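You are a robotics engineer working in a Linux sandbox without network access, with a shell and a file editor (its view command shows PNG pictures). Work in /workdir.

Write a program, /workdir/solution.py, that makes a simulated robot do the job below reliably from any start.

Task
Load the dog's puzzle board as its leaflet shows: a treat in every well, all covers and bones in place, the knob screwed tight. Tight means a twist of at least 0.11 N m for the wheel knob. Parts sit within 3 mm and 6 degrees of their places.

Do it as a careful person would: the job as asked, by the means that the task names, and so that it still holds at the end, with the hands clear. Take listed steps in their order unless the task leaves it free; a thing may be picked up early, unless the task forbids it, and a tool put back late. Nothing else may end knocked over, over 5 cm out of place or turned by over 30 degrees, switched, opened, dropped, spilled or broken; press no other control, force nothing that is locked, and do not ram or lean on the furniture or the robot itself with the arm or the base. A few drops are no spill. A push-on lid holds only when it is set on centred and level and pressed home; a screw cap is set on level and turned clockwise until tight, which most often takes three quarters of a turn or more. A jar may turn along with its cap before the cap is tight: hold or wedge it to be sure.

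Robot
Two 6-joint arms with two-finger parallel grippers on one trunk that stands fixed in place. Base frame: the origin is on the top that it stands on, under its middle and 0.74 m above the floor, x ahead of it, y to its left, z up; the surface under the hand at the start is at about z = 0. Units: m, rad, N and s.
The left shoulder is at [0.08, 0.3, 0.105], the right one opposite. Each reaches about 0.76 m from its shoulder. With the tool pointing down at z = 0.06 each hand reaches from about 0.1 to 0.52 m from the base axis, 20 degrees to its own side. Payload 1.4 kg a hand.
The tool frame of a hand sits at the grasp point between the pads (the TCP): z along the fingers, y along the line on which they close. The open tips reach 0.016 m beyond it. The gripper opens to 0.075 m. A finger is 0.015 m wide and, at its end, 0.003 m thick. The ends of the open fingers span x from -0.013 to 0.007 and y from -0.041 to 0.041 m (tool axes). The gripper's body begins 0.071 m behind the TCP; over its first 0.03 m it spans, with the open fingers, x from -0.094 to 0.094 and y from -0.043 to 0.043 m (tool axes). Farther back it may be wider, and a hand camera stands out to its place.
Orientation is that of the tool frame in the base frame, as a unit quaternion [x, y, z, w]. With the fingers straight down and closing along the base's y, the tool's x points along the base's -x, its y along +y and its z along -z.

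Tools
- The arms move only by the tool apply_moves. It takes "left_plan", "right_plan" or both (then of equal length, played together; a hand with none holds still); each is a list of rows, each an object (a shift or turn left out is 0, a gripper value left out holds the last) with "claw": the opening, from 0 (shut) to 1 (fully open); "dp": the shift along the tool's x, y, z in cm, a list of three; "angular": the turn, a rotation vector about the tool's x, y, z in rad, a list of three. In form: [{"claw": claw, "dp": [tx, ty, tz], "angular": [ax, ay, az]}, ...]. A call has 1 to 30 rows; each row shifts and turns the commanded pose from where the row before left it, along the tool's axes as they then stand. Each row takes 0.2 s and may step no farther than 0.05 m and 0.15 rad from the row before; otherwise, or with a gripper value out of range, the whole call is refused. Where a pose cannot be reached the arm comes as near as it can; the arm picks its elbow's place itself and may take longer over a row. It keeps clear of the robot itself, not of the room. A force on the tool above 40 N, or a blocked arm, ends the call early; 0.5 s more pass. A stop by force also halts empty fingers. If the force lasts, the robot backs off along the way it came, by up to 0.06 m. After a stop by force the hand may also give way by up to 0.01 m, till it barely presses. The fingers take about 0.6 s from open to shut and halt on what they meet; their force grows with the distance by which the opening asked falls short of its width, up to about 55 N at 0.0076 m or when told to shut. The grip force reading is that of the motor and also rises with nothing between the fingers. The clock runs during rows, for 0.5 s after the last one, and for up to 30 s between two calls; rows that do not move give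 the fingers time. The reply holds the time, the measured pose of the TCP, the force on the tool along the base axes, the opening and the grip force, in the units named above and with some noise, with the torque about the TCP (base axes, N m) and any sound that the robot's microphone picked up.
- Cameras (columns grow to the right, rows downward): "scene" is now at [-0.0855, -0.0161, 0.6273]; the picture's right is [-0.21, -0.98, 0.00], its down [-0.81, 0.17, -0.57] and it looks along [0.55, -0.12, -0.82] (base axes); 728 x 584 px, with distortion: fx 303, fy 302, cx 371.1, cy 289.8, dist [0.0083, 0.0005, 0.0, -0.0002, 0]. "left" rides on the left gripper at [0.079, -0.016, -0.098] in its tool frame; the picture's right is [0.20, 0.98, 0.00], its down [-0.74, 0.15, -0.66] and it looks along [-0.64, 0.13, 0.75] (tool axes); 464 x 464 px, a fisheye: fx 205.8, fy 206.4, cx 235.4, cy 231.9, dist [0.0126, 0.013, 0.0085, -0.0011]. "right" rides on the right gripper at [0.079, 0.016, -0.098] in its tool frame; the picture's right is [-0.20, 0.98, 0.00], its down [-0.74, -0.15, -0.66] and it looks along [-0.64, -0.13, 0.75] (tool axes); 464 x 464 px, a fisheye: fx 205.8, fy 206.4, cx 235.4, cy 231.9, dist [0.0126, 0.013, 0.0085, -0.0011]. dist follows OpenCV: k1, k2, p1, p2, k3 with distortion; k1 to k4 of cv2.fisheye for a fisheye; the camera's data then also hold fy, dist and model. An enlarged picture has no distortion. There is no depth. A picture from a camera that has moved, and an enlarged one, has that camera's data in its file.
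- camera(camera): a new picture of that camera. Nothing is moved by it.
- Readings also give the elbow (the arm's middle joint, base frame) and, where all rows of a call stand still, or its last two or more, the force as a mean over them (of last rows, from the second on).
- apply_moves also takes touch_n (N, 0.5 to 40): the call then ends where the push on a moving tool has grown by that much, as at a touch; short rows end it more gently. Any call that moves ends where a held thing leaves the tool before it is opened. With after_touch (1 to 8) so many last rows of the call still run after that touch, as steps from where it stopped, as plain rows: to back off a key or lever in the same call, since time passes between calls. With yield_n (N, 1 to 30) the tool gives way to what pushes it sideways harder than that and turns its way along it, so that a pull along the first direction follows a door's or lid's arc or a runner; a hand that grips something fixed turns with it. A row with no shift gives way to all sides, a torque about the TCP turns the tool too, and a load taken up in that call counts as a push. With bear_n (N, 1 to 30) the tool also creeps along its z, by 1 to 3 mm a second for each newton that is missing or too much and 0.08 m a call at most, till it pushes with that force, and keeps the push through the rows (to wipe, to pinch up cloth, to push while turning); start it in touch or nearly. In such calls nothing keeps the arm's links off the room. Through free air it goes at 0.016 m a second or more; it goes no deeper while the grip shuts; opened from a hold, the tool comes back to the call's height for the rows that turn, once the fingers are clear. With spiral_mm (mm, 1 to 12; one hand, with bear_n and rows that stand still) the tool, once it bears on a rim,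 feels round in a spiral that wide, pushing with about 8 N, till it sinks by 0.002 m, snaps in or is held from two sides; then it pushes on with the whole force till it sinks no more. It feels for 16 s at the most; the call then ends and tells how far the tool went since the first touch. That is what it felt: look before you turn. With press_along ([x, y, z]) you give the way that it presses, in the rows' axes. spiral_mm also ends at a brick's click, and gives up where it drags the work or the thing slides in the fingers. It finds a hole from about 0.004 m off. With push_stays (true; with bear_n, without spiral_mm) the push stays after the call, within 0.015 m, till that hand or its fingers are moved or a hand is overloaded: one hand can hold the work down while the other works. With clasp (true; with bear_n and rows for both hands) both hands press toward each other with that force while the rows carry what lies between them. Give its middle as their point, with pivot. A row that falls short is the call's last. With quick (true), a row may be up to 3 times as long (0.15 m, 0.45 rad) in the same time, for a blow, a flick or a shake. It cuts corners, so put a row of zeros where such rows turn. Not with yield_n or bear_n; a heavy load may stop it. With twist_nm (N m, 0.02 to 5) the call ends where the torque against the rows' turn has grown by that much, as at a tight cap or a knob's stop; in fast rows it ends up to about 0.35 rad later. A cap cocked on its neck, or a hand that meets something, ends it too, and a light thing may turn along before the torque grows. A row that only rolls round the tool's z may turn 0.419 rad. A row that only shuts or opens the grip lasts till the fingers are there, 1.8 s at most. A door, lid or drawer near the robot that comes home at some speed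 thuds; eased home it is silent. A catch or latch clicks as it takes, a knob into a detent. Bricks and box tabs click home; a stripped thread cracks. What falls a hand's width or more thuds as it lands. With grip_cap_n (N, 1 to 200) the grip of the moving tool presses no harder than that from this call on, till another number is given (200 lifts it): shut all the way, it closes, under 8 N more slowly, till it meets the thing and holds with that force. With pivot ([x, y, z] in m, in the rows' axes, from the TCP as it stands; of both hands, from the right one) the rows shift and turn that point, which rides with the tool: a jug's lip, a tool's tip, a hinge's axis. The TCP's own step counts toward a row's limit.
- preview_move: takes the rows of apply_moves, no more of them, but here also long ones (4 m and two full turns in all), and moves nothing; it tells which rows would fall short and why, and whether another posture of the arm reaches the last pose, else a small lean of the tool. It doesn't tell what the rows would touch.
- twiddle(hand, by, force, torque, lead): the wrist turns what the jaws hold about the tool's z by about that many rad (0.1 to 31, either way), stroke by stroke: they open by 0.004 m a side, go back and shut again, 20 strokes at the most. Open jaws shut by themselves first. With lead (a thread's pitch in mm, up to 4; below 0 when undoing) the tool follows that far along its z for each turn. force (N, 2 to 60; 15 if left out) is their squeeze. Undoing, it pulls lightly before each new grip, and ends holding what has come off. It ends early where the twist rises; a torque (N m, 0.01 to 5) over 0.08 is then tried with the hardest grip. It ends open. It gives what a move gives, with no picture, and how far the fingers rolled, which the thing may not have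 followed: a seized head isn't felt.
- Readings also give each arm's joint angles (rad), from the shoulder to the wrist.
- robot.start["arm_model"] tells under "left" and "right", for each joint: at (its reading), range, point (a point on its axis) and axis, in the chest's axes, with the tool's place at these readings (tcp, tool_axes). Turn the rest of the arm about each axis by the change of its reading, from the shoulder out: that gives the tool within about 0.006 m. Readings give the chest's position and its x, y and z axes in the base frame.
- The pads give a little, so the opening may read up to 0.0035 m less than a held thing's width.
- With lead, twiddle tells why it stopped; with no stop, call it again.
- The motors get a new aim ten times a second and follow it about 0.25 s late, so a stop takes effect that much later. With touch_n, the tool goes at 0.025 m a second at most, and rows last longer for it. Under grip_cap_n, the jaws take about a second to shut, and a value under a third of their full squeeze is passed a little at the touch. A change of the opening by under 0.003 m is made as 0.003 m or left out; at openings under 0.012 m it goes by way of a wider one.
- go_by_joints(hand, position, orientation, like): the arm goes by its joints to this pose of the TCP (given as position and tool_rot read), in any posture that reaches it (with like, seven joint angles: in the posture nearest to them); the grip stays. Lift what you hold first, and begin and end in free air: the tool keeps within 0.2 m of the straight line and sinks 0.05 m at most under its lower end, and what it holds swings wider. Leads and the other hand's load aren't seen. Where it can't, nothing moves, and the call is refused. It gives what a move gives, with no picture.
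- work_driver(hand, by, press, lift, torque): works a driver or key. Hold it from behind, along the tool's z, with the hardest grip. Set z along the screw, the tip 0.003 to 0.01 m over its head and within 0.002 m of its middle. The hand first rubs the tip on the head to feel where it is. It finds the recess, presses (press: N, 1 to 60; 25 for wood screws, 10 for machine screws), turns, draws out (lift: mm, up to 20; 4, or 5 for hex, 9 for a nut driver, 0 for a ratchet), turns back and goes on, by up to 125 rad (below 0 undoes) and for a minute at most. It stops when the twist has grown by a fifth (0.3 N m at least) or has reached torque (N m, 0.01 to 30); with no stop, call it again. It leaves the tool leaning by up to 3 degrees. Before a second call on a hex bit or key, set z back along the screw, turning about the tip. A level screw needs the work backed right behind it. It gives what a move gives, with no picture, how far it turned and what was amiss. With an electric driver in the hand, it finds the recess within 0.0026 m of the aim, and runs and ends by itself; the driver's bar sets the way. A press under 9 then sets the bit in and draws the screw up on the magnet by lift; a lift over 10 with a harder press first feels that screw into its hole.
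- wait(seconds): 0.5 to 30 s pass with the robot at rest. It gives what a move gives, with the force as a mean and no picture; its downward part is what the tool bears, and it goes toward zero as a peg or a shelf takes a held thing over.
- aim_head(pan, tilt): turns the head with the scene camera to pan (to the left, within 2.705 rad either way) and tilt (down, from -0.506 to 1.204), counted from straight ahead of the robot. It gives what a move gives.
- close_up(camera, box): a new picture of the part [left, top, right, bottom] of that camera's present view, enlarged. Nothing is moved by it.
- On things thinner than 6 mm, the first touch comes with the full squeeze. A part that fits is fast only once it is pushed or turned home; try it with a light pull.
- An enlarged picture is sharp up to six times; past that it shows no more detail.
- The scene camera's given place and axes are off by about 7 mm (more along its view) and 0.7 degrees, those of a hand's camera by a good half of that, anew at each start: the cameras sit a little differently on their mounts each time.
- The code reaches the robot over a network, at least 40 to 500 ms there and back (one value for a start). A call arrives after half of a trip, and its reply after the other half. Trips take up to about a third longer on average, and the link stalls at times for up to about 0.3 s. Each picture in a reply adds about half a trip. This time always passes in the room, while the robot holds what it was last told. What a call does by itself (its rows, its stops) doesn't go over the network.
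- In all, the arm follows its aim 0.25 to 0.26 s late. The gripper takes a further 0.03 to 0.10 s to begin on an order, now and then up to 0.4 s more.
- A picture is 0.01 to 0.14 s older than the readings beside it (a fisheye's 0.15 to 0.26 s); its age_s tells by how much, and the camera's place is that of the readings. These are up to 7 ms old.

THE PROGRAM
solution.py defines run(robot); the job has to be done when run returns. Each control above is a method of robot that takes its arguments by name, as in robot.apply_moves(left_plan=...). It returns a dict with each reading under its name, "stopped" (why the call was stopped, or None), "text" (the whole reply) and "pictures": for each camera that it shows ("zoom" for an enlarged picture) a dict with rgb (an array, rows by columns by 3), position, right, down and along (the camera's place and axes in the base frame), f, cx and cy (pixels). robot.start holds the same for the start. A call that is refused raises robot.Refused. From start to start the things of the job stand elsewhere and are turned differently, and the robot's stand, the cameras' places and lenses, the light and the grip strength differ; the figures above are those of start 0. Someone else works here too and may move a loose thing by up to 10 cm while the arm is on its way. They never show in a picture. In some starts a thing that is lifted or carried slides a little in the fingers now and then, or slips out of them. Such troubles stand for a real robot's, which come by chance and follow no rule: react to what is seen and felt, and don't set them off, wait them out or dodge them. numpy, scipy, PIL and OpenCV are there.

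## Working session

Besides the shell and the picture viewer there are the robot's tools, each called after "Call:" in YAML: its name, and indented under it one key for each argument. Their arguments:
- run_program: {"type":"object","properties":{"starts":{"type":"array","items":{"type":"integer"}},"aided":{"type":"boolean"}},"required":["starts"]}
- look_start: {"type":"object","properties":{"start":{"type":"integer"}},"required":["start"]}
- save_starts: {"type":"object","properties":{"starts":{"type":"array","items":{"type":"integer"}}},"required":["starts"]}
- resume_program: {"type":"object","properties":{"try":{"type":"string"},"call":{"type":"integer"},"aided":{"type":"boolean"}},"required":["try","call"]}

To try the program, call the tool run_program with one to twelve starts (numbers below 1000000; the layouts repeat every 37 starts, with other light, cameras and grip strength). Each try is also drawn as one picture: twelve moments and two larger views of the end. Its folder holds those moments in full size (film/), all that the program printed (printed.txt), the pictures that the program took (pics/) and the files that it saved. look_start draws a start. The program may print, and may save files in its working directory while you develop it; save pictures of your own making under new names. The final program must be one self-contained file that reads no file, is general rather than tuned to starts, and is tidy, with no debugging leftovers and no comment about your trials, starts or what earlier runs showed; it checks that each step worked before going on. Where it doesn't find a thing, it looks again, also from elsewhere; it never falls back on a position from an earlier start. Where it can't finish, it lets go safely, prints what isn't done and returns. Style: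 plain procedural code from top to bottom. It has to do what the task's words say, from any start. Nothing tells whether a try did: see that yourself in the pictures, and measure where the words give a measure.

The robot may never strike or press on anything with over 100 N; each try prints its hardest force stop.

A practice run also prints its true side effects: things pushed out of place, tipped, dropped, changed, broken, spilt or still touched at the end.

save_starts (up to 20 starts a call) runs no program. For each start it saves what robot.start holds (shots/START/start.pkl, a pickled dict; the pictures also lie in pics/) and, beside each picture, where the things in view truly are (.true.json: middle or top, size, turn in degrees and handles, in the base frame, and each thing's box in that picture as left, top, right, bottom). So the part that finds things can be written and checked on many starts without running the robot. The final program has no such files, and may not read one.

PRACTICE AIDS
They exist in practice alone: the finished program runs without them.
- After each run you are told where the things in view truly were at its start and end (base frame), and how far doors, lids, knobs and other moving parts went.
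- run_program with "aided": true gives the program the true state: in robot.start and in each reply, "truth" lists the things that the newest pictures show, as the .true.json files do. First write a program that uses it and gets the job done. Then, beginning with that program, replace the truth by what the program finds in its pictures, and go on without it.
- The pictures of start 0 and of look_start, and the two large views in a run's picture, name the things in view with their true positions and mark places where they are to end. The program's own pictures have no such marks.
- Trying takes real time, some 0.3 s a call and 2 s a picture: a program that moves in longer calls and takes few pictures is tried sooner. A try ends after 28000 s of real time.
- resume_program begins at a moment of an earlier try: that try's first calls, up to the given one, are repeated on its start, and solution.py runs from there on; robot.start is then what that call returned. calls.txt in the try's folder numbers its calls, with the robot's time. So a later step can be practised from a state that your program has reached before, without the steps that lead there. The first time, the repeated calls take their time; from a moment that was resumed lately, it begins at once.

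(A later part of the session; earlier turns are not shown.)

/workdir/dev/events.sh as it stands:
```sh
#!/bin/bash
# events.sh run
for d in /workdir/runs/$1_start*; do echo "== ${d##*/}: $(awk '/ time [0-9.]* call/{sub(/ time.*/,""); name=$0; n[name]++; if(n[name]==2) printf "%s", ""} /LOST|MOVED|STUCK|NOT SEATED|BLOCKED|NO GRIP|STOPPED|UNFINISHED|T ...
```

Call:
run_program:
  starts: [528810,862612,851646,840457,302536,28711,751053,683846,744227,12217,47098,489767]
  aided: true

```text
start 528810: the program ran to its end; ended at 1341 s after 677 calls; force stops 0; side effects: none; picture: runs/043_start528810/film.png
truly, at the start (base frame, m): puzzle board middle [0.288, -0.076, 0.033], turned 21.0 degrees; dog treat middle [0.464, 0.227, 0.01], turned -93.0 degrees; dog treat middle [0.513, 0.252, 0.01], turned -70.0 degrees; dog treat middle [0.516, 0.307, 0.01], turned -47.0 degrees; dog treat middle [0.47, 0.337, 0.01], turned -24.0 degrees; dog treat middle [0.421, 0.312, 0.01], turned -1.0 degrees; dog treat middle [0.418, 0.257, 0.01], turned 22.0 degrees; dog treat middle [0.467, 0.282, 0.01], turned 45.0 degrees; puzzle wheel middle [0.448, -0.413, 0.011], turned 15.0 degrees; hiding cup middle [0.164, 0.208, 0.021], turned -73.0 degrees; hiding cup middle [0.511, -0.092, 0.021], turned 83.0 degrees; puzzle slider middle [0.309, -0.349, 0.014], turned -149.0 degrees; locking bone middle [0.327, -0.518, 0.011], turned 89.0 degrees; puzzle slider middle [0.201, -0.395, 0.014], turned 152.0 degrees; locking bone middle [0.278, -0.267, 0.011], turned -3.0 degrees; wheel knob middle [0.497, -0.258, 0.011], turned -169.0 degrees
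truly, at the end (base frame, m): puzzle board middle [0.288, -0.076, 0.033], turned 21.0 degrees; dog treat middle [0.31, -0.113, 0.018], turned 29.0 degrees; dog treat middle [0.342, -0.028, 0.018], turned 6.0 degrees; puzzle wheel middle [0.201, -0.108, 0.044], turned 20.0 degrees; hiding cup middle [0.28, -0.034, 0.047], turned -34.0 degrees; hiding cup middle [0.311, -0.112, 0.047], turned 92.0 degrees; puzzle slider middle [0.342, -0.026, 0.04], turned 21.0 degrees; locking bone middle [0.416, -0.056, 0.037], turned -159.0 degrees; puzzle slider middle [0.397, -0.006, 0.04], turned 21.0 degrees; locking bone middle [0.362, -0.076, 0.037], turned 21.0 degrees; wheel knob middle [0.201, -0.108, 0.066], turned -171.0 degrees

start 862612: the program ran to its end; ended at 1145 s after 741 calls; force stops 0; side effects: none; picture: runs/043_start862612/film.png
truly, at the start (base frame, m): puzzle board middle [0.281, 0.034, 0.033], turned -166.0 degrees; dog treat middle [0.409, 0.347, 0.01], turned -66.0 degrees; dog treat middle [0.441, 0.392, 0.01], turned -43.0 degrees; dog treat middle [0.418, 0.442, 0.01], turned -20.0 degrees; dog treat middle [0.363, 0.447, 0.01], turned 3.0 degrees; dog treat middle [0.331, 0.403, 0.01], turned 26.0 degrees; dog treat middle [0.354, 0.352, 0.01], turned 49.0 degrees; dog treat middle [0.386, 0.397, 0.01], turned 72.0 degrees; puzzle wheel middle [0.549, -0.26, 0.011], turned 115.0 degrees; hiding cup middle [0.439, 0.22, 0.021], turned 178.0 degrees; hiding cup middle [0.54, 0.045, 0.021], turned -13.0 degrees; puzzle slider middle [0.289, -0.367, 0.014], turned -16.0 degrees; locking bone middle [0.278, -0.233, 0.011], turned -170.0 degrees; puzzle slider middle [0.125, -0.221, 0.014], turned 110.0 degrees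; locking bone middle [0.17, -0.157, 0.011], turned -83.0 degrees; wheel knob middle [0.501, -0.112, 0.011], turned -93.0 degrees
truly, at the end (base frame, m): puzzle board middle [0.281, 0.034, 0.033], turned -166.0 degrees; puzzle wheel middle [0.37, 0.057, 0.044], turned -166.0 degrees; hiding cup middle [0.283, -0.01, 0.047], turned -178.0 degrees; hiding cup middle [0.264, 0.073, 0.047], turned -9.0 degrees; puzzle slider middle [0.222, -0.009, 0.04], turned -166.0 degrees; locking bone middle [0.209, 0.043, 0.037], turned -166.0 degrees; puzzle slider middle [0.166, -0.024, 0.04], turned -166.0 degrees; locking bone middle [0.153, 0.027, 0.037], turned -166.0 degrees; wheel knob middle [0.37, 0.056, 0.066], turned -9.0 degrees

start 851646: the program ran to its end; ended at 1157 s after 701 calls; force stops 0; side effects: none; picture: runs/043_start851646/film.png
truly, at the start (base frame, m): puzzle board middle [0.339, -0.055, 0.033], turned 89.0 degrees; dog treat middle [0.448, 0.213, 0.01], turned -72.0 degrees; dog treat middle [0.485, 0.254, 0.01], turned -49.0 degrees; dog treat middle [0.468, 0.307, 0.01], turned -26.0 degrees; dog treat middle [0.414, 0.318, 0.01], turned -3.0 degrees; dog treat middle [0.377, 0.277, 0.01], turned 20.0 degrees; dog treat middle [0.394, 0.224, 0.01], turned 43.0 degrees; dog treat middle [0.431, 0.266, 0.01], turned 66.0 degrees; puzzle wheel middle [0.454, -0.314, 0.011], turned -86.0 degrees; hiding cup middle [0.198, 0.121, 0.021], turned -90.0 degrees; hiding cup middle [0.499, -0.178, 0.021], turned 9.0 degrees; puzzle slider middle [0.4, -0.481, 0.014], turned 135.0 degrees; locking bone middle [0.158, -0.195, 0.011], turned 64.0 degrees; puzzle slider middle [0.22, -0.31, 0.014], turned 62.0 degrees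; locking bone middle [0.253, -0.419, 0.011], turned -153.0 degrees; wheel knob middle [0.328, -0.403, 0.011], turned -5.0 degrees
truly, at the end (base frame, m): puzzle board middle [0.29, -0.093, 0.033], turned 90.0 degrees; puzzle wheel middle [0.29, -0.185, 0.044], turned 89.0 degrees; hiding cup middle [0.248, -0.085, 0.047], turned -49.0 degrees; hiding cup middle [0.333, -0.085, 0.047], turned 10.0 degrees; puzzle slider middle [0.265, -0.024, 0.04], turned 90.0 degrees; locking bone middle [0.319, 0.033, 0.037], turned 90.0 degrees; puzzle slider middle [0.266, 0.034, 0.04], turned -90.0 degrees; locking bone middle [0.318, -0.025, 0.037], turned -91.0 degrees; wheel knob middle [0.29, -0.185, 0.066], turned -4.0 degrees

start 840457: the program ran to its end; ended at 1324 s after 802 calls; force stops 0; side effects: none; picture: runs/043_start840457/film.png
truly, at the start (base frame, m): puzzle board middle [0.282, 0.036, 0.033], turned 72.0 degrees; dog treat middle [0.427, 0.29, 0.01], turned -94.0 degrees; dog treat middle [0.476, 0.314, 0.01], turned -71.0 degrees; dog treat middle [0.48, 0.369, 0.01], turned -48.0 degrees; dog treat middle [0.435, 0.4, 0.01], turned -25.0 degrees; dog treat middle [0.385, 0.376, 0.01], turned -2.0 degrees; dog treat middle [0.381, 0.321, 0.01], turned 21.0 degrees; dog treat middle [0.431, 0.345, 0.01], turned 44.0 degrees; puzzle wheel middle [0.495, -0.215, 0.011], turned -90.0 degrees; hiding cup middle [0.501, 0.054, 0.021], turned 104.0 degrees; hiding cup middle [0.29, -0.199, 0.021], turned 143.0 degrees; puzzle slider middle [0.084, -0.108, 0.014], turned 51.0 degrees; locking bone middle [0.359, -0.289, 0.011], turned -36.0 degrees; puzzle slider middle [0.181, -0.267, 0.014], turned -127.0 degrees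; locking bone middle [0.506, -0.345, 0.011], turned -49.0 degrees; wheel knob middle [0.503, -0.075, 0.011], turned 70.0 degrees
truly, at the end (base frame, m): puzzle board middle [0.282, 0.036, 0.033], turned 72.0 degrees; puzzle wheel middle [0.254, -0.052, 0.044], turned 73.0 degrees; hiding cup middle [0.324, 0.031, 0.047], turned 109.0 degrees; hiding cup middle [0.243, 0.056, 0.047], turned 107.0 degrees; puzzle slider middle [0.277, 0.109, 0.04], turned 72.0 degrees; locking bone middle [0.329, 0.094, 0.037], turned 72.0 degrees; puzzle slider middle [0.294, 0.164, 0.04], turned 72.0 degrees; locking bone middle [0.346, 0.149, 0.037], turned 72.0 degrees; wheel knob middle [0.254, -0.052, 0.066], turned 104.0 degrees

start 302536: the program ran to its end; ended at 1240 s after 777 calls; force stops 0; side effects: none; picture: runs/043_start302536/film.png
truly, at the start (base frame, m): puzzle board middle [0.309, 0.093, 0.033], turned -88.0 degrees; dog treat middle [0.283, 0.405, 0.01], turned -75.0 degrees; dog treat middle [0.322, 0.444, 0.01], turned -52.0 degrees; dog treat middle [0.307, 0.497, 0.01], turned -29.0 degrees; dog treat middle [0.254, 0.511, 0.01], turned -6.0 degrees; dog treat middle [0.216, 0.472, 0.01], turned 17.0 degrees; dog treat middle [0.23, 0.419, 0.01], turned 40.0 degrees; dog treat middle [0.269, 0.458, 0.01], turned 63.0 degrees; puzzle wheel middle [0.519, -0.203, 0.011], turned 136.0 degrees; hiding cup middle [0.462, 0.32, 0.021], turned 118.0 degrees; hiding cup middle [0.449, 0.068, 0.021], turned -159.0 degrees; puzzle slider middle [0.36, -0.321, 0.014], turned -8.0 degrees; locking bone middle [0.278, -0.174, 0.011], turned -103.0 degrees; puzzle slider middle [0.242, -0.282, 0.014], turned -142.0 degrees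; locking bone middle [0.047, -0.117, 0.011], turned -168.0 degrees; wheel knob middle [0.151, 0.01, 0.011], turned -37.0 degrees
truly, at the end (base frame, m): puzzle board middle [0.309, 0.094, 0.033], turned -88.0 degrees; puzzle wheel middle [0.305, 0.185, 0.044], turned -88.0 degrees; hiding cup middle [0.351, 0.087, 0.047], turned 119.0 degrees; hiding cup middle [0.266, 0.084, 0.047], turned -178.0 degrees; puzzle slider middle [0.338, 0.027, 0.04], turned 92.0 degrees; locking bone middle [0.287, -0.033, 0.037], turned -88.0 degrees; puzzle slider middle [0.339, -0.032, 0.04], turned -90.0 degrees; locking bone middle [0.285, 0.025, 0.037], turned 92.0 degrees; wheel knob middle [0.305, 0.186, 0.066], turned -21.0 degrees

start 28711: the program ran to its end; ended at 1040 s after 651 calls; force stops 0; side effects: none; picture: runs/043_start28711/film.png
truly, at the start (base frame, m): puzzle board middle [0.36, -0.04, 0.033], turned -90.0 degrees; dog treat middle [0.324, 0.247, 0.01], turned -109.0 degrees; dog treat middle [0.378, 0.258, 0.01], turned -86.0 degrees; dog treat middle [0.396, 0.31, 0.01], turned -63.0 degrees; dog treat middle [0.36, 0.352, 0.01], turned -40.0 degrees; dog treat middle [0.306, 0.341, 0.01], turned -17.0 degrees; dog treat middle [0.288, 0.289, 0.01], turned 6.0 degrees; dog treat middle [0.342, 0.3, 0.01], turned 29.0 degrees; puzzle wheel middle [0.468, -0.38, 0.011], turned -164.0 degrees; hiding cup middle [0.561, 0.285, 0.021], turned -42.0 degrees; hiding cup middle [0.173, -0.134, 0.021], turned 27.0 degrees; puzzle slider middle [0.361, -0.253, 0.014], turned -65.0 degrees; locking bone middle [0.141, -0.216, 0.011], turned -157.0 degrees; puzzle slider middle [0.527, -0.178, 0.014], turned 132.0 degrees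; locking bone middle [0.328, -0.393, 0.011], turned -101.0 degrees; wheel knob middle [0.288, -0.285, 0.011], turned -2.0 degrees
truly, at the end (base frame, m): puzzle board middle [0.36, -0.04, 0.033], turned -90.0 degrees; dog treat middle [0.387, -0.169, 0.018], turned 25.0 degrees; dog treat middle [0.386, -0.107, 0.018], turned -108.0 degrees; puzzle wheel middle [0.361, 0.052, 0.044], turned -91.0 degrees; hiding cup middle [0.318, -0.048, 0.047], turned -84.0 degrees; hiding cup middle [0.403, -0.048, 0.047], turned -15.0 degrees; puzzle slider middle [0.387, -0.108, 0.04], turned -90.0 degrees; locking bone middle [0.334, -0.167, 0.037], turned 90.0 degrees; puzzle slider middle [0.387, -0.166, 0.04], turned -90.0 degrees; locking bone middle [0.333, -0.108, 0.037], turned -90.0 degrees; wheel knob middle [0.36, 0.052, 0.066], turned 77.0 degrees

start 751053: the program ran to its end; ended at 532 s after 350 calls; force stops 0; side effects: none; picture: runs/043_start751053/film.png
truly, at the start (base frame, m): puzzle board middle [0.293, 0.021, 0.033], turned 179.0 degrees; dog treat middle [0.324, 0.333, 0.01], turned -122.0 degrees; dog treat middle [0.379, 0.331, 0.01], turned -99.0 degrees; dog treat middle [0.408, 0.378, 0.01], turned -76.0 degrees; dog treat middle [0.382, 0.426, 0.01], turned -53.0 degrees; dog treat middle [0.327, 0.428, 0.01], turned -30.0 degrees; dog treat middle [0.298, 0.381, 0.01], turned -7.0 degrees; dog treat middle [0.353, 0.38, 0.01], turned 16.0 degrees; puzzle wheel middle [0.492, -0.188, 0.011], turned -177.0 degrees; hiding cup middle [0.358, 0.192, 0.021], turned 143.0 degrees; hiding cup middle [0.472, 0.196, 0.021], turned -107.0 degrees; puzzle slider middle [0.315, -0.208, 0.014], turned -169.0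 degrees; locking bone middle [0.157, -0.233, 0.011], turned -49.0 degrees; puzzle slider middle [0.359, -0.322, 0.014], turned 12.0 degrees; locking bone middle [0.203, -0.339, 0.011], turned -102.0 degrees; wheel knob middle [0.528, 0.007, 0.011], turned 26.0 degrees
truly, at the end (base frame, m): puzzle board middle [0.293, 0.021, 0.033], turned 179.0 degrees; dog treat middle [0.166, -0.004, 0.018], turned -70.0 degrees; dog treat middle [0.287, 0.065, 0.018], turned -76.0 degrees; dog treat middle [0.223, -0.005, 0.018], turned -112.0 degrees; dog treat middle [0.287, -0.02, 0.018], turned 15.0 degrees; puzzle wheel middle [0.385, 0.02, 0.044], turned 179.0 degrees; hiding cup middle [0.358, 0.192, 0.021], turned 143.0 degrees; hiding cup middle [0.472, 0.196, 0.021], turned -107.0 degrees; puzzle slider middle [0.315, -0.208, 0.014], turned -169.0 degrees; locking bone middle [0.157, -0.233, 0.011], turned -49.0 degrees; puzzle slider middle [0.359, -0.322, 0.014], turned 12.0 degrees; locking bone middle [0.203, -0.339, 0.011], turned -102.0 degrees; wheel knob middle [0.523, 0.003, 0.011], turned 24.0 degrees
Not done: knob, cup 1, cup 2, slider 1, slider 2, bone 1, bone 2 (the knob is out of reach).

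start 683846: the program ran to its end; ended at 1178 s after 730 calls; force stops 0; side effects: none; picture: runs/043_start683846/film.png
truly, at the start (base frame, m): puzzle board middle [0.33, 0.062, 0.033], turned -91.0 degrees; dog treat middle [0.375, 0.34, 0.01], turned -119.0 degrees; dog treat middle [0.43, 0.341, 0.01], turned -96.0 degrees; dog treat middle [0.457, 0.389, 0.01], turned -73.0 degrees; dog treat middle [0.429, 0.436, 0.01], turned -50.0 degrees; dog treat middle [0.374, 0.435, 0.01], turned -27.0 degrees; dog treat middle [0.347, 0.387, 0.01], turned -4.0 degrees; dog treat middle [0.402, 0.388, 0.01], turned 19.0 degrees; puzzle wheel middle [0.511, -0.293, 0.011], turned 109.0 degrees; hiding cup middle [0.52, 0.205, 0.021], turned 23.0 degrees; hiding cup middle [0.518, 0.02, 0.021], turned -150.0 degrees; puzzle slider middle [0.171, -0.007, 0.014], turned 135.0 degrees; locking bone middle [0.207, -0.209, 0.011], turned 56.0 degrees; puzzle slider middle [0.294, -0.336, 0.014], turned 92.0 degrees; locking bone middle [0.33, -0.251, 0.011], turned -121.0 degrees; wheel knob middle [0.544, -0.13, 0.011], turned -13.0 degrees
truly, at the end (base frame, m): puzzle board middle [0.33, 0.063, 0.033], turned -91.0 degrees; dog treat middle [0.355, -0.064, 0.018], turned 120.0 degrees; puzzle wheel middle [0.332, 0.155, 0.044], turned -91.0 degrees; hiding cup middle [0.372, 0.054, 0.047], turned -7.0 degrees; hiding cup middle [0.288, 0.054, 0.047], turned -169.0 degrees; puzzle slider middle [0.356, -0.006, 0.04], turned -91.0 degrees; locking bone middle [0.301, -0.064, 0.037], turned 89.0 degrees; puzzle slider middle [0.355, -0.063, 0.04], turned 89.0 degrees; locking bone middle [0.302, -0.004, 0.037], turned -91.0 degrees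; wheel knob middle [0.332, 0.155, 0.066], turned 86.0 degrees

start 744227: the program ran to its end; ended at 1187 s after 731 calls; force stops 0; side effects: none; picture: runs/043_start744227/film.png
truly, at the start (base frame, m): puzzle board middle [0.314, -0.098, 0.033], turned -91.0 degrees; dog treat middle [0.366, 0.154, 0.01], turned -94.0 degrees; dog treat middle [0.415, 0.178, 0.01], turned -71.0 degrees; dog treat middle [0.42, 0.233, 0.01], turned -48.0 degrees; dog treat middle [0.374, 0.264, 0.01], turned -25.0 degrees; dog treat middle [0.325, 0.24, 0.01], turned -2.0 degrees; dog treat middle [0.32, 0.186, 0.01], turned 21.0 degrees; dog treat middle [0.37, 0.209, 0.01], turned 44.0 degrees; puzzle wheel middle [0.463, -0.403, 0.011], turned -69.0 degrees; hiding cup middle [0.544, 0.228, 0.021], turned -87.0 degrees; hiding cup middle [0.088, -0.002, 0.021], turned 108.0 degrees; puzzle slider middle [0.148, -0.087, 0.014], turned -70.0 degrees; locking bone middle [0.296, -0.56, 0.011], turned 78.0 degrees; puzzle slider middle [0.239, -0.385, 0.014], turned -170.0 degrees; locking bone middle [0.234, -0.469, 0.011], turned 49.0 degrees; wheel knob middle [0.448, -0.039, 0.011], turned -40.0 degrees
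truly, at the end (base frame, m): puzzle board middle [0.314, -0.098, 0.033], turned -91.0 degrees; dog treat middle [0.339, -0.224, 0.018], turned -137.0 degrees; dog treat middle [0.338, -0.168, 0.018], turned -176.0 degrees; dog treat middle [0.274, -0.106, 0.018], turned 43.0 degrees; puzzle wheel middle [0.315, -0.006, 0.044], turned -90.0 degrees; hiding cup middle [0.356, -0.108, 0.047], turned -136.0 degrees; hiding cup middle [0.271, -0.105, 0.047], turned 108.0 degrees; puzzle slider middle [0.34, -0.166, 0.04], turned -91.0 degrees; locking bone middle [0.286, -0.224, 0.037], turned 89.0 degrees; puzzle slider middle [0.339, -0.225, 0.04], turned -91.0 degrees; locking bone middle [0.286, -0.166, 0.037], turned 89.0 degrees; wheel knob middle [0.316, -0.006, 0.066], turned 8.0 degrees

start 12217: the program ran to its end; ended at 1538 s after 794 calls; force stops 0; side effects: none; picture: runs/043_start12217/film.png
truly, at the start (base frame, m): puzzle board middle [0.36, -0.09, 0.033], turned -90.0 degrees; dog treat middle [0.374, 0.16, 0.01], turned -93.0 degrees; dog treat middle [0.423, 0.184, 0.01], turned -70.0 degrees; dog treat middle [0.426, 0.239, 0.01], turned -47.0 degrees; dog treat middle [0.38, 0.269, 0.01], turned -24.0 degrees; dog treat middle [0.331, 0.245, 0.01], turned -1.0 degrees; dog treat middle [0.328, 0.19, 0.01], turned 22.0 degrees; dog treat middle [0.377, 0.214, 0.01], turned 45.0 degrees; puzzle wheel middle [0.617, -0.444, 0.011], turned 33.0 degrees; hiding cup middle [0.5, -0.093, 0.021], turned -175.0 degrees; hiding cup middle [0.191, -0.021, 0.021], turned 45.0 degrees; puzzle slider middle [0.453, -0.389, 0.014], turned -18.0 degrees; locking bone middle [0.333, -0.561, 0.011], turned 144.0 degrees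; puzzle slider middle [0.19, -0.327, 0.014], turned 77.0 degrees; locking bone middle [0.16, -0.254, 0.011], turned -16.0 degrees; wheel knob middle [0.478, -0.218, 0.011], turned 1.0 degrees
truly, at the end (base frame, m): puzzle board middle [0.36, -0.09, 0.033], turned -90.0 degrees; dog treat middle [0.385, -0.16, 0.018], turned 44.0 degrees; dog treat middle [0.402, -0.099, 0.018], turned 70.0 degrees; puzzle wheel middle [0.361, 0.002, 0.044], turned -89.0 degrees; hiding cup middle [0.319, -0.099, 0.047], turned -174.0 degrees; hiding cup middle [0.402, -0.097, 0.047], turned 36.0 degrees; puzzle slider middle [0.386, -0.158, 0.04], turned 88.0 degrees; locking bone middle [0.333, -0.158, 0.037], turned 90.0 degrees; puzzle slider middle [0.387, -0.215, 0.04], turned 90.0 degrees; locking bone middle [0.333, -0.216, 0.037], turned 90.0 degrees; wheel knob middle [0.36, 0.002, 0.066], turned 62.0 degrees

start 47098: the program ran to its end; ended at 1059 s after 694 calls; force stops 0; side effects: none; picture: runs/043_start47098/film.png
truly, at the start (base frame, m): puzzle board middle [0.254, 0.078, 0.033], turned 7.0 degrees; dog treat middle [0.277, 0.344, 0.01], turned -104.0 degrees; dog treat middle [0.33, 0.359, 0.01], turned -81.0 degrees; dog treat middle [0.344, 0.412, 0.01], turned -58.0 degrees; dog treat middle [0.304, 0.451, 0.01], turned -35.0 degrees; dog treat middle [0.251, 0.436, 0.01], turned -12.0 degrees; dog treat middle [0.238, 0.383, 0.01], turned 11.0 degrees; dog treat middle [0.291, 0.397, 0.01], turned 34.0 degrees; puzzle wheel middle [0.541, -0.293, 0.011], turned 132.0 degrees; hiding cup middle [0.527, -0.021, 0.021], turned 0.0 degrees; hiding cup middle [0.504, 0.199, 0.021], turned -124.0 degrees; puzzle slider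 middle [0.093, -0.166, 0.014], turned -62.0 degrees; locking bone middle [0.305, -0.219, 0.011], turned -50.0 degrees; puzzle slider middle [0.363, -0.081, 0.014], turned -163.0 degrees; locking bone middle [0.308, -0.366, 0.011], turned -106.0 degrees; wheel knob middle [0.351, -0.293, 0.011], turned -119.0 degrees
truly, at the end (base frame, m): puzzle board middle [0.254, 0.078, 0.033], turned 8.0 degrees; dog treat middle [0.376, 0.12, 0.018], turned -27.0 degrees; puzzle wheel middle [0.163, 0.067, 0.044], turned 8.0 degrees; hiding cup middle [0.268, 0.037, 0.047], turned -3.0 degrees; hiding cup middle [0.256, 0.12, 0.047], turned -135.0 degrees; puzzle slider middle [0.375, 0.121, 0.04], turned -172.0 degrees; locking bone middle [0.383, 0.068, 0.037], turned 7.0 degrees; puzzle slider middle [0.319, 0.114, 0.04], turned -172.0 degrees; locking bone middle [0.325, 0.062, 0.037], turned -172.0 degrees; wheel knob middle [0.163, 0.066, 0.066], turned -40.0 degrees

start 489767: the program ran to its end; ended at 1108 s after 728 calls; force stops 0; side effects: none; picture: runs/043_start489767/film.png
truly, at the start (base frame, m): puzzle board middle [0.276, 0.031, 0.033], turned -154.0 degrees; dog treat middle [0.405, 0.304, 0.01], turned -103.0 degrees; dog treat middle [0.458, 0.32, 0.01], turned -80.0 degrees; dog treat middle [0.47, 0.374, 0.01], turned -57.0 degrees; dog treat middle [0.43, 0.411, 0.01], turned -34.0 degrees; dog treat middle [0.377, 0.395, 0.01], turned -11.0 degrees; dog treat middle [0.365, 0.342, 0.01], turned 12.0 degrees; dog treat middle [0.417, 0.358, 0.01], turned 35.0 degrees; puzzle wheel middle [0.531, -0.333, 0.011], turned -23.0 degrees; hiding cup middle [0.522, 0.036, 0.021], turned -113.0 degrees; hiding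 cup middle [0.302, -0.196, 0.021], turned 52.0 degrees; puzzle slider middle [0.196, -0.173, 0.014], turned -132.0 degrees; locking bone middle [0.533, -0.119, 0.011], turned 75.0 degrees; puzzle slider middle [0.3, -0.319, 0.014], turned -51.0 degrees; locking bone middle [0.388, -0.293, 0.011], turned -20.0 degrees; wheel knob middle [0.532, 0.19, 0.011], turned 69.0 degrees
truly, at the end (base frame, m): puzzle board middle [0.276, 0.031, 0.033], turned -154.0 degrees; puzzle wheel middle [0.359, 0.071, 0.044], turned -156.0 degrees; hiding cup middle [0.25, 0.065, 0.047], turned -138.0 degrees; hiding cup middle [0.287, -0.01, 0.047], turned 56.0 degrees; puzzle slider middle [0.227, -0.022, 0.04], turned -154.0 degrees; locking bone middle [0.15, 0.0, 0.037], turned 26.0 degrees; puzzle slider middle [0.175, -0.048, 0.04], turned 28.0 degrees; locking bone middle [0.203, 0.027, 0.037], turned 26.0 degrees; wheel knob middle [0.359, 0.071, 0.066], turned 104.0 degrees
```

```bash
cd /workdir; cp dev/final_036.py solution.py; awk '/^knob time/{f=1} f' runs/043_start751053/log.txt | cut -c1-200; grep -A3 calibrated runs/043_start751053/log.txt; grep -n "walls" runs/043_start751053/log.txt; dev/events.sh 043 130 | grep -v "torque grew"
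```

```text
knob time 503.5 call 341
  plan knob left 7.58 tilt 35.0 turn -80.0 from [537.63   5.35  -0.56] via False
    travel left risk 26.53 height 0.08 in 0.0
      miss [5.19 3.58 1.99] [ 0.54  4.66 -9.66  5.58 -0.09  0.05]
    spot knob left [525.63  19.35] 0.0 fit 0.81 vs [3.8, -3.0, -6.6, 0.0]
    spot knob on its side left [525.63  19.35] 0.0 fit 0.25 vs [-2.0, 14.5, 1.1, -40.2]
    spot knob on its head left [525.63  19.35] 0.0 fit 0.33 vs [-1.1, 9.9, -1.6, 0.0]
    near look 0.0 [0.28 0.33 0.74] vs [9.1, 1.3, -5.8, 0.0]
        [ near 186 ]
   NO GRIP knob
knob time 524.5 call 349
UNFINISHED ['knob', 'cup 1', 'cup 2', 'slider 1', 'slider 2', 'bone 1', 'bone 2'] the knob is out of reach
END 532.1 44.88
  calibrated vs [9.1, 0.2, 0.0, -0.1]
    left [-1.07 -0.16  0.24 -3.12 -2.55 -3.47] [0.32 1.15 5.1 ]
    right [-0.66  0.19 -1.08 -0.78 -0.91 -1.54] [-1.34 -1.18 -1.33]
  board from head 0.96
21:  walls (np.float64(-0.8), np.float64(0.5550000000000013))
110:  walls (np.float64(-0.8), np.float64(0.5500000000000012))
145:  walls (np.float64(-0.8), np.float64(0.5500000000000012))
333:  walls (np.float64(-0.8), np.float64(0.5500000000000012))
== 043_start12217: 
   rounds: wheel x2 treat 6 x2 treat 7 x2
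== 043_start28711: 
   rounds: treat 7 x2
== 043_start302536: 
   treat 2: STOPPED apply_moves 207.2 stopped in row 10 (left hand): the held thing left the tool; the commanded pose is now the measured one
   treat 2: LOST treat 0.0 [293.54 216.83 64.81]
   rounds: bone 1 x2 wheel x2 treat 2 x2
== 043_start47098: 
   slider 1: NO GRIP slider
   rounds: slider 1 x2
== 043_start489767: 
   wheel: SHORT 406.3 3 ['right hand out of reach, approached as far as the arm can: row 1 (row 1: joint 4 at its end (1 is at the shoulder
   wheel: SHORT 410.8 3 ['right hand out of reach, approached as far as the arm can: row 1 (row 1: joint 4 at its end (1 is at the shoulder
   wheel: SHORT 413.9 3 ['right hand out of reach, approached as far as the arm can: row 1 (row 1: joint 4 at its end (1 is at the shoulder
   wheel: SHORT 416.1 3 ['right hand out of reach, approached as far as the arm can: row 1 (row 1: joint 4 at its end (1 is at the shoulder
   wheel: SHORT 420.7 3 ['right hand out of reach, approached as far as the arm can: row 1 (row 1: joint 4 at its end (1 is at the shoulder
   bone 1: MOVED bone [-55.56 19.21 1.25]
   rounds: bone 1 x2 bone 2 x2
== 043_start528810: 
   rounds:
== 043_start683846: 
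   treat 1: MOVED treat on its side [2.45 4.26 0.68]
   wheel: MOVED wheel [-78.08 -1.81 1.6 ]
   rounds: wheel x3 treat 1 x2 knob x2
== 043_start744227: 
   treat 2: MOVED treat [-51.11 31.86 0.58]
   rounds: treat 2 x2 treat 7 x2
== 043_start751053: 
   treat 1: NO GRIP treat
   treat 1: MOVED treat [24.45 18.24 0.48]
   knob: NO GRIP knob
   knob:UNFINISHED ['knob', 'cup 1', 'cup 2', 'slider 1', 'slider 2', 'bone 1', 'bone 2'] the knob is out of reach
   rounds: treat 1 x3 knob x2
== 043_start840457: 
   treat 1: MOVED treat [ -3.24 -30.13 0.52]
      2    audit: NOT SEATED wheel
   wheel: NOT SEATED wheel
   wheel: BLOCKED [ 0.75 -0.6 -11.69] [0.7, 0.9, 7.3] [103.56]
      2    wheel: NOT SEATED wheel
      2    audit: NOT SEATED wheel
   rounds: wheel x6 treat 1 x2
== 043_start851646: 
   rounds: treat 2 x2
== 043_start862612: 
   rounds:
```

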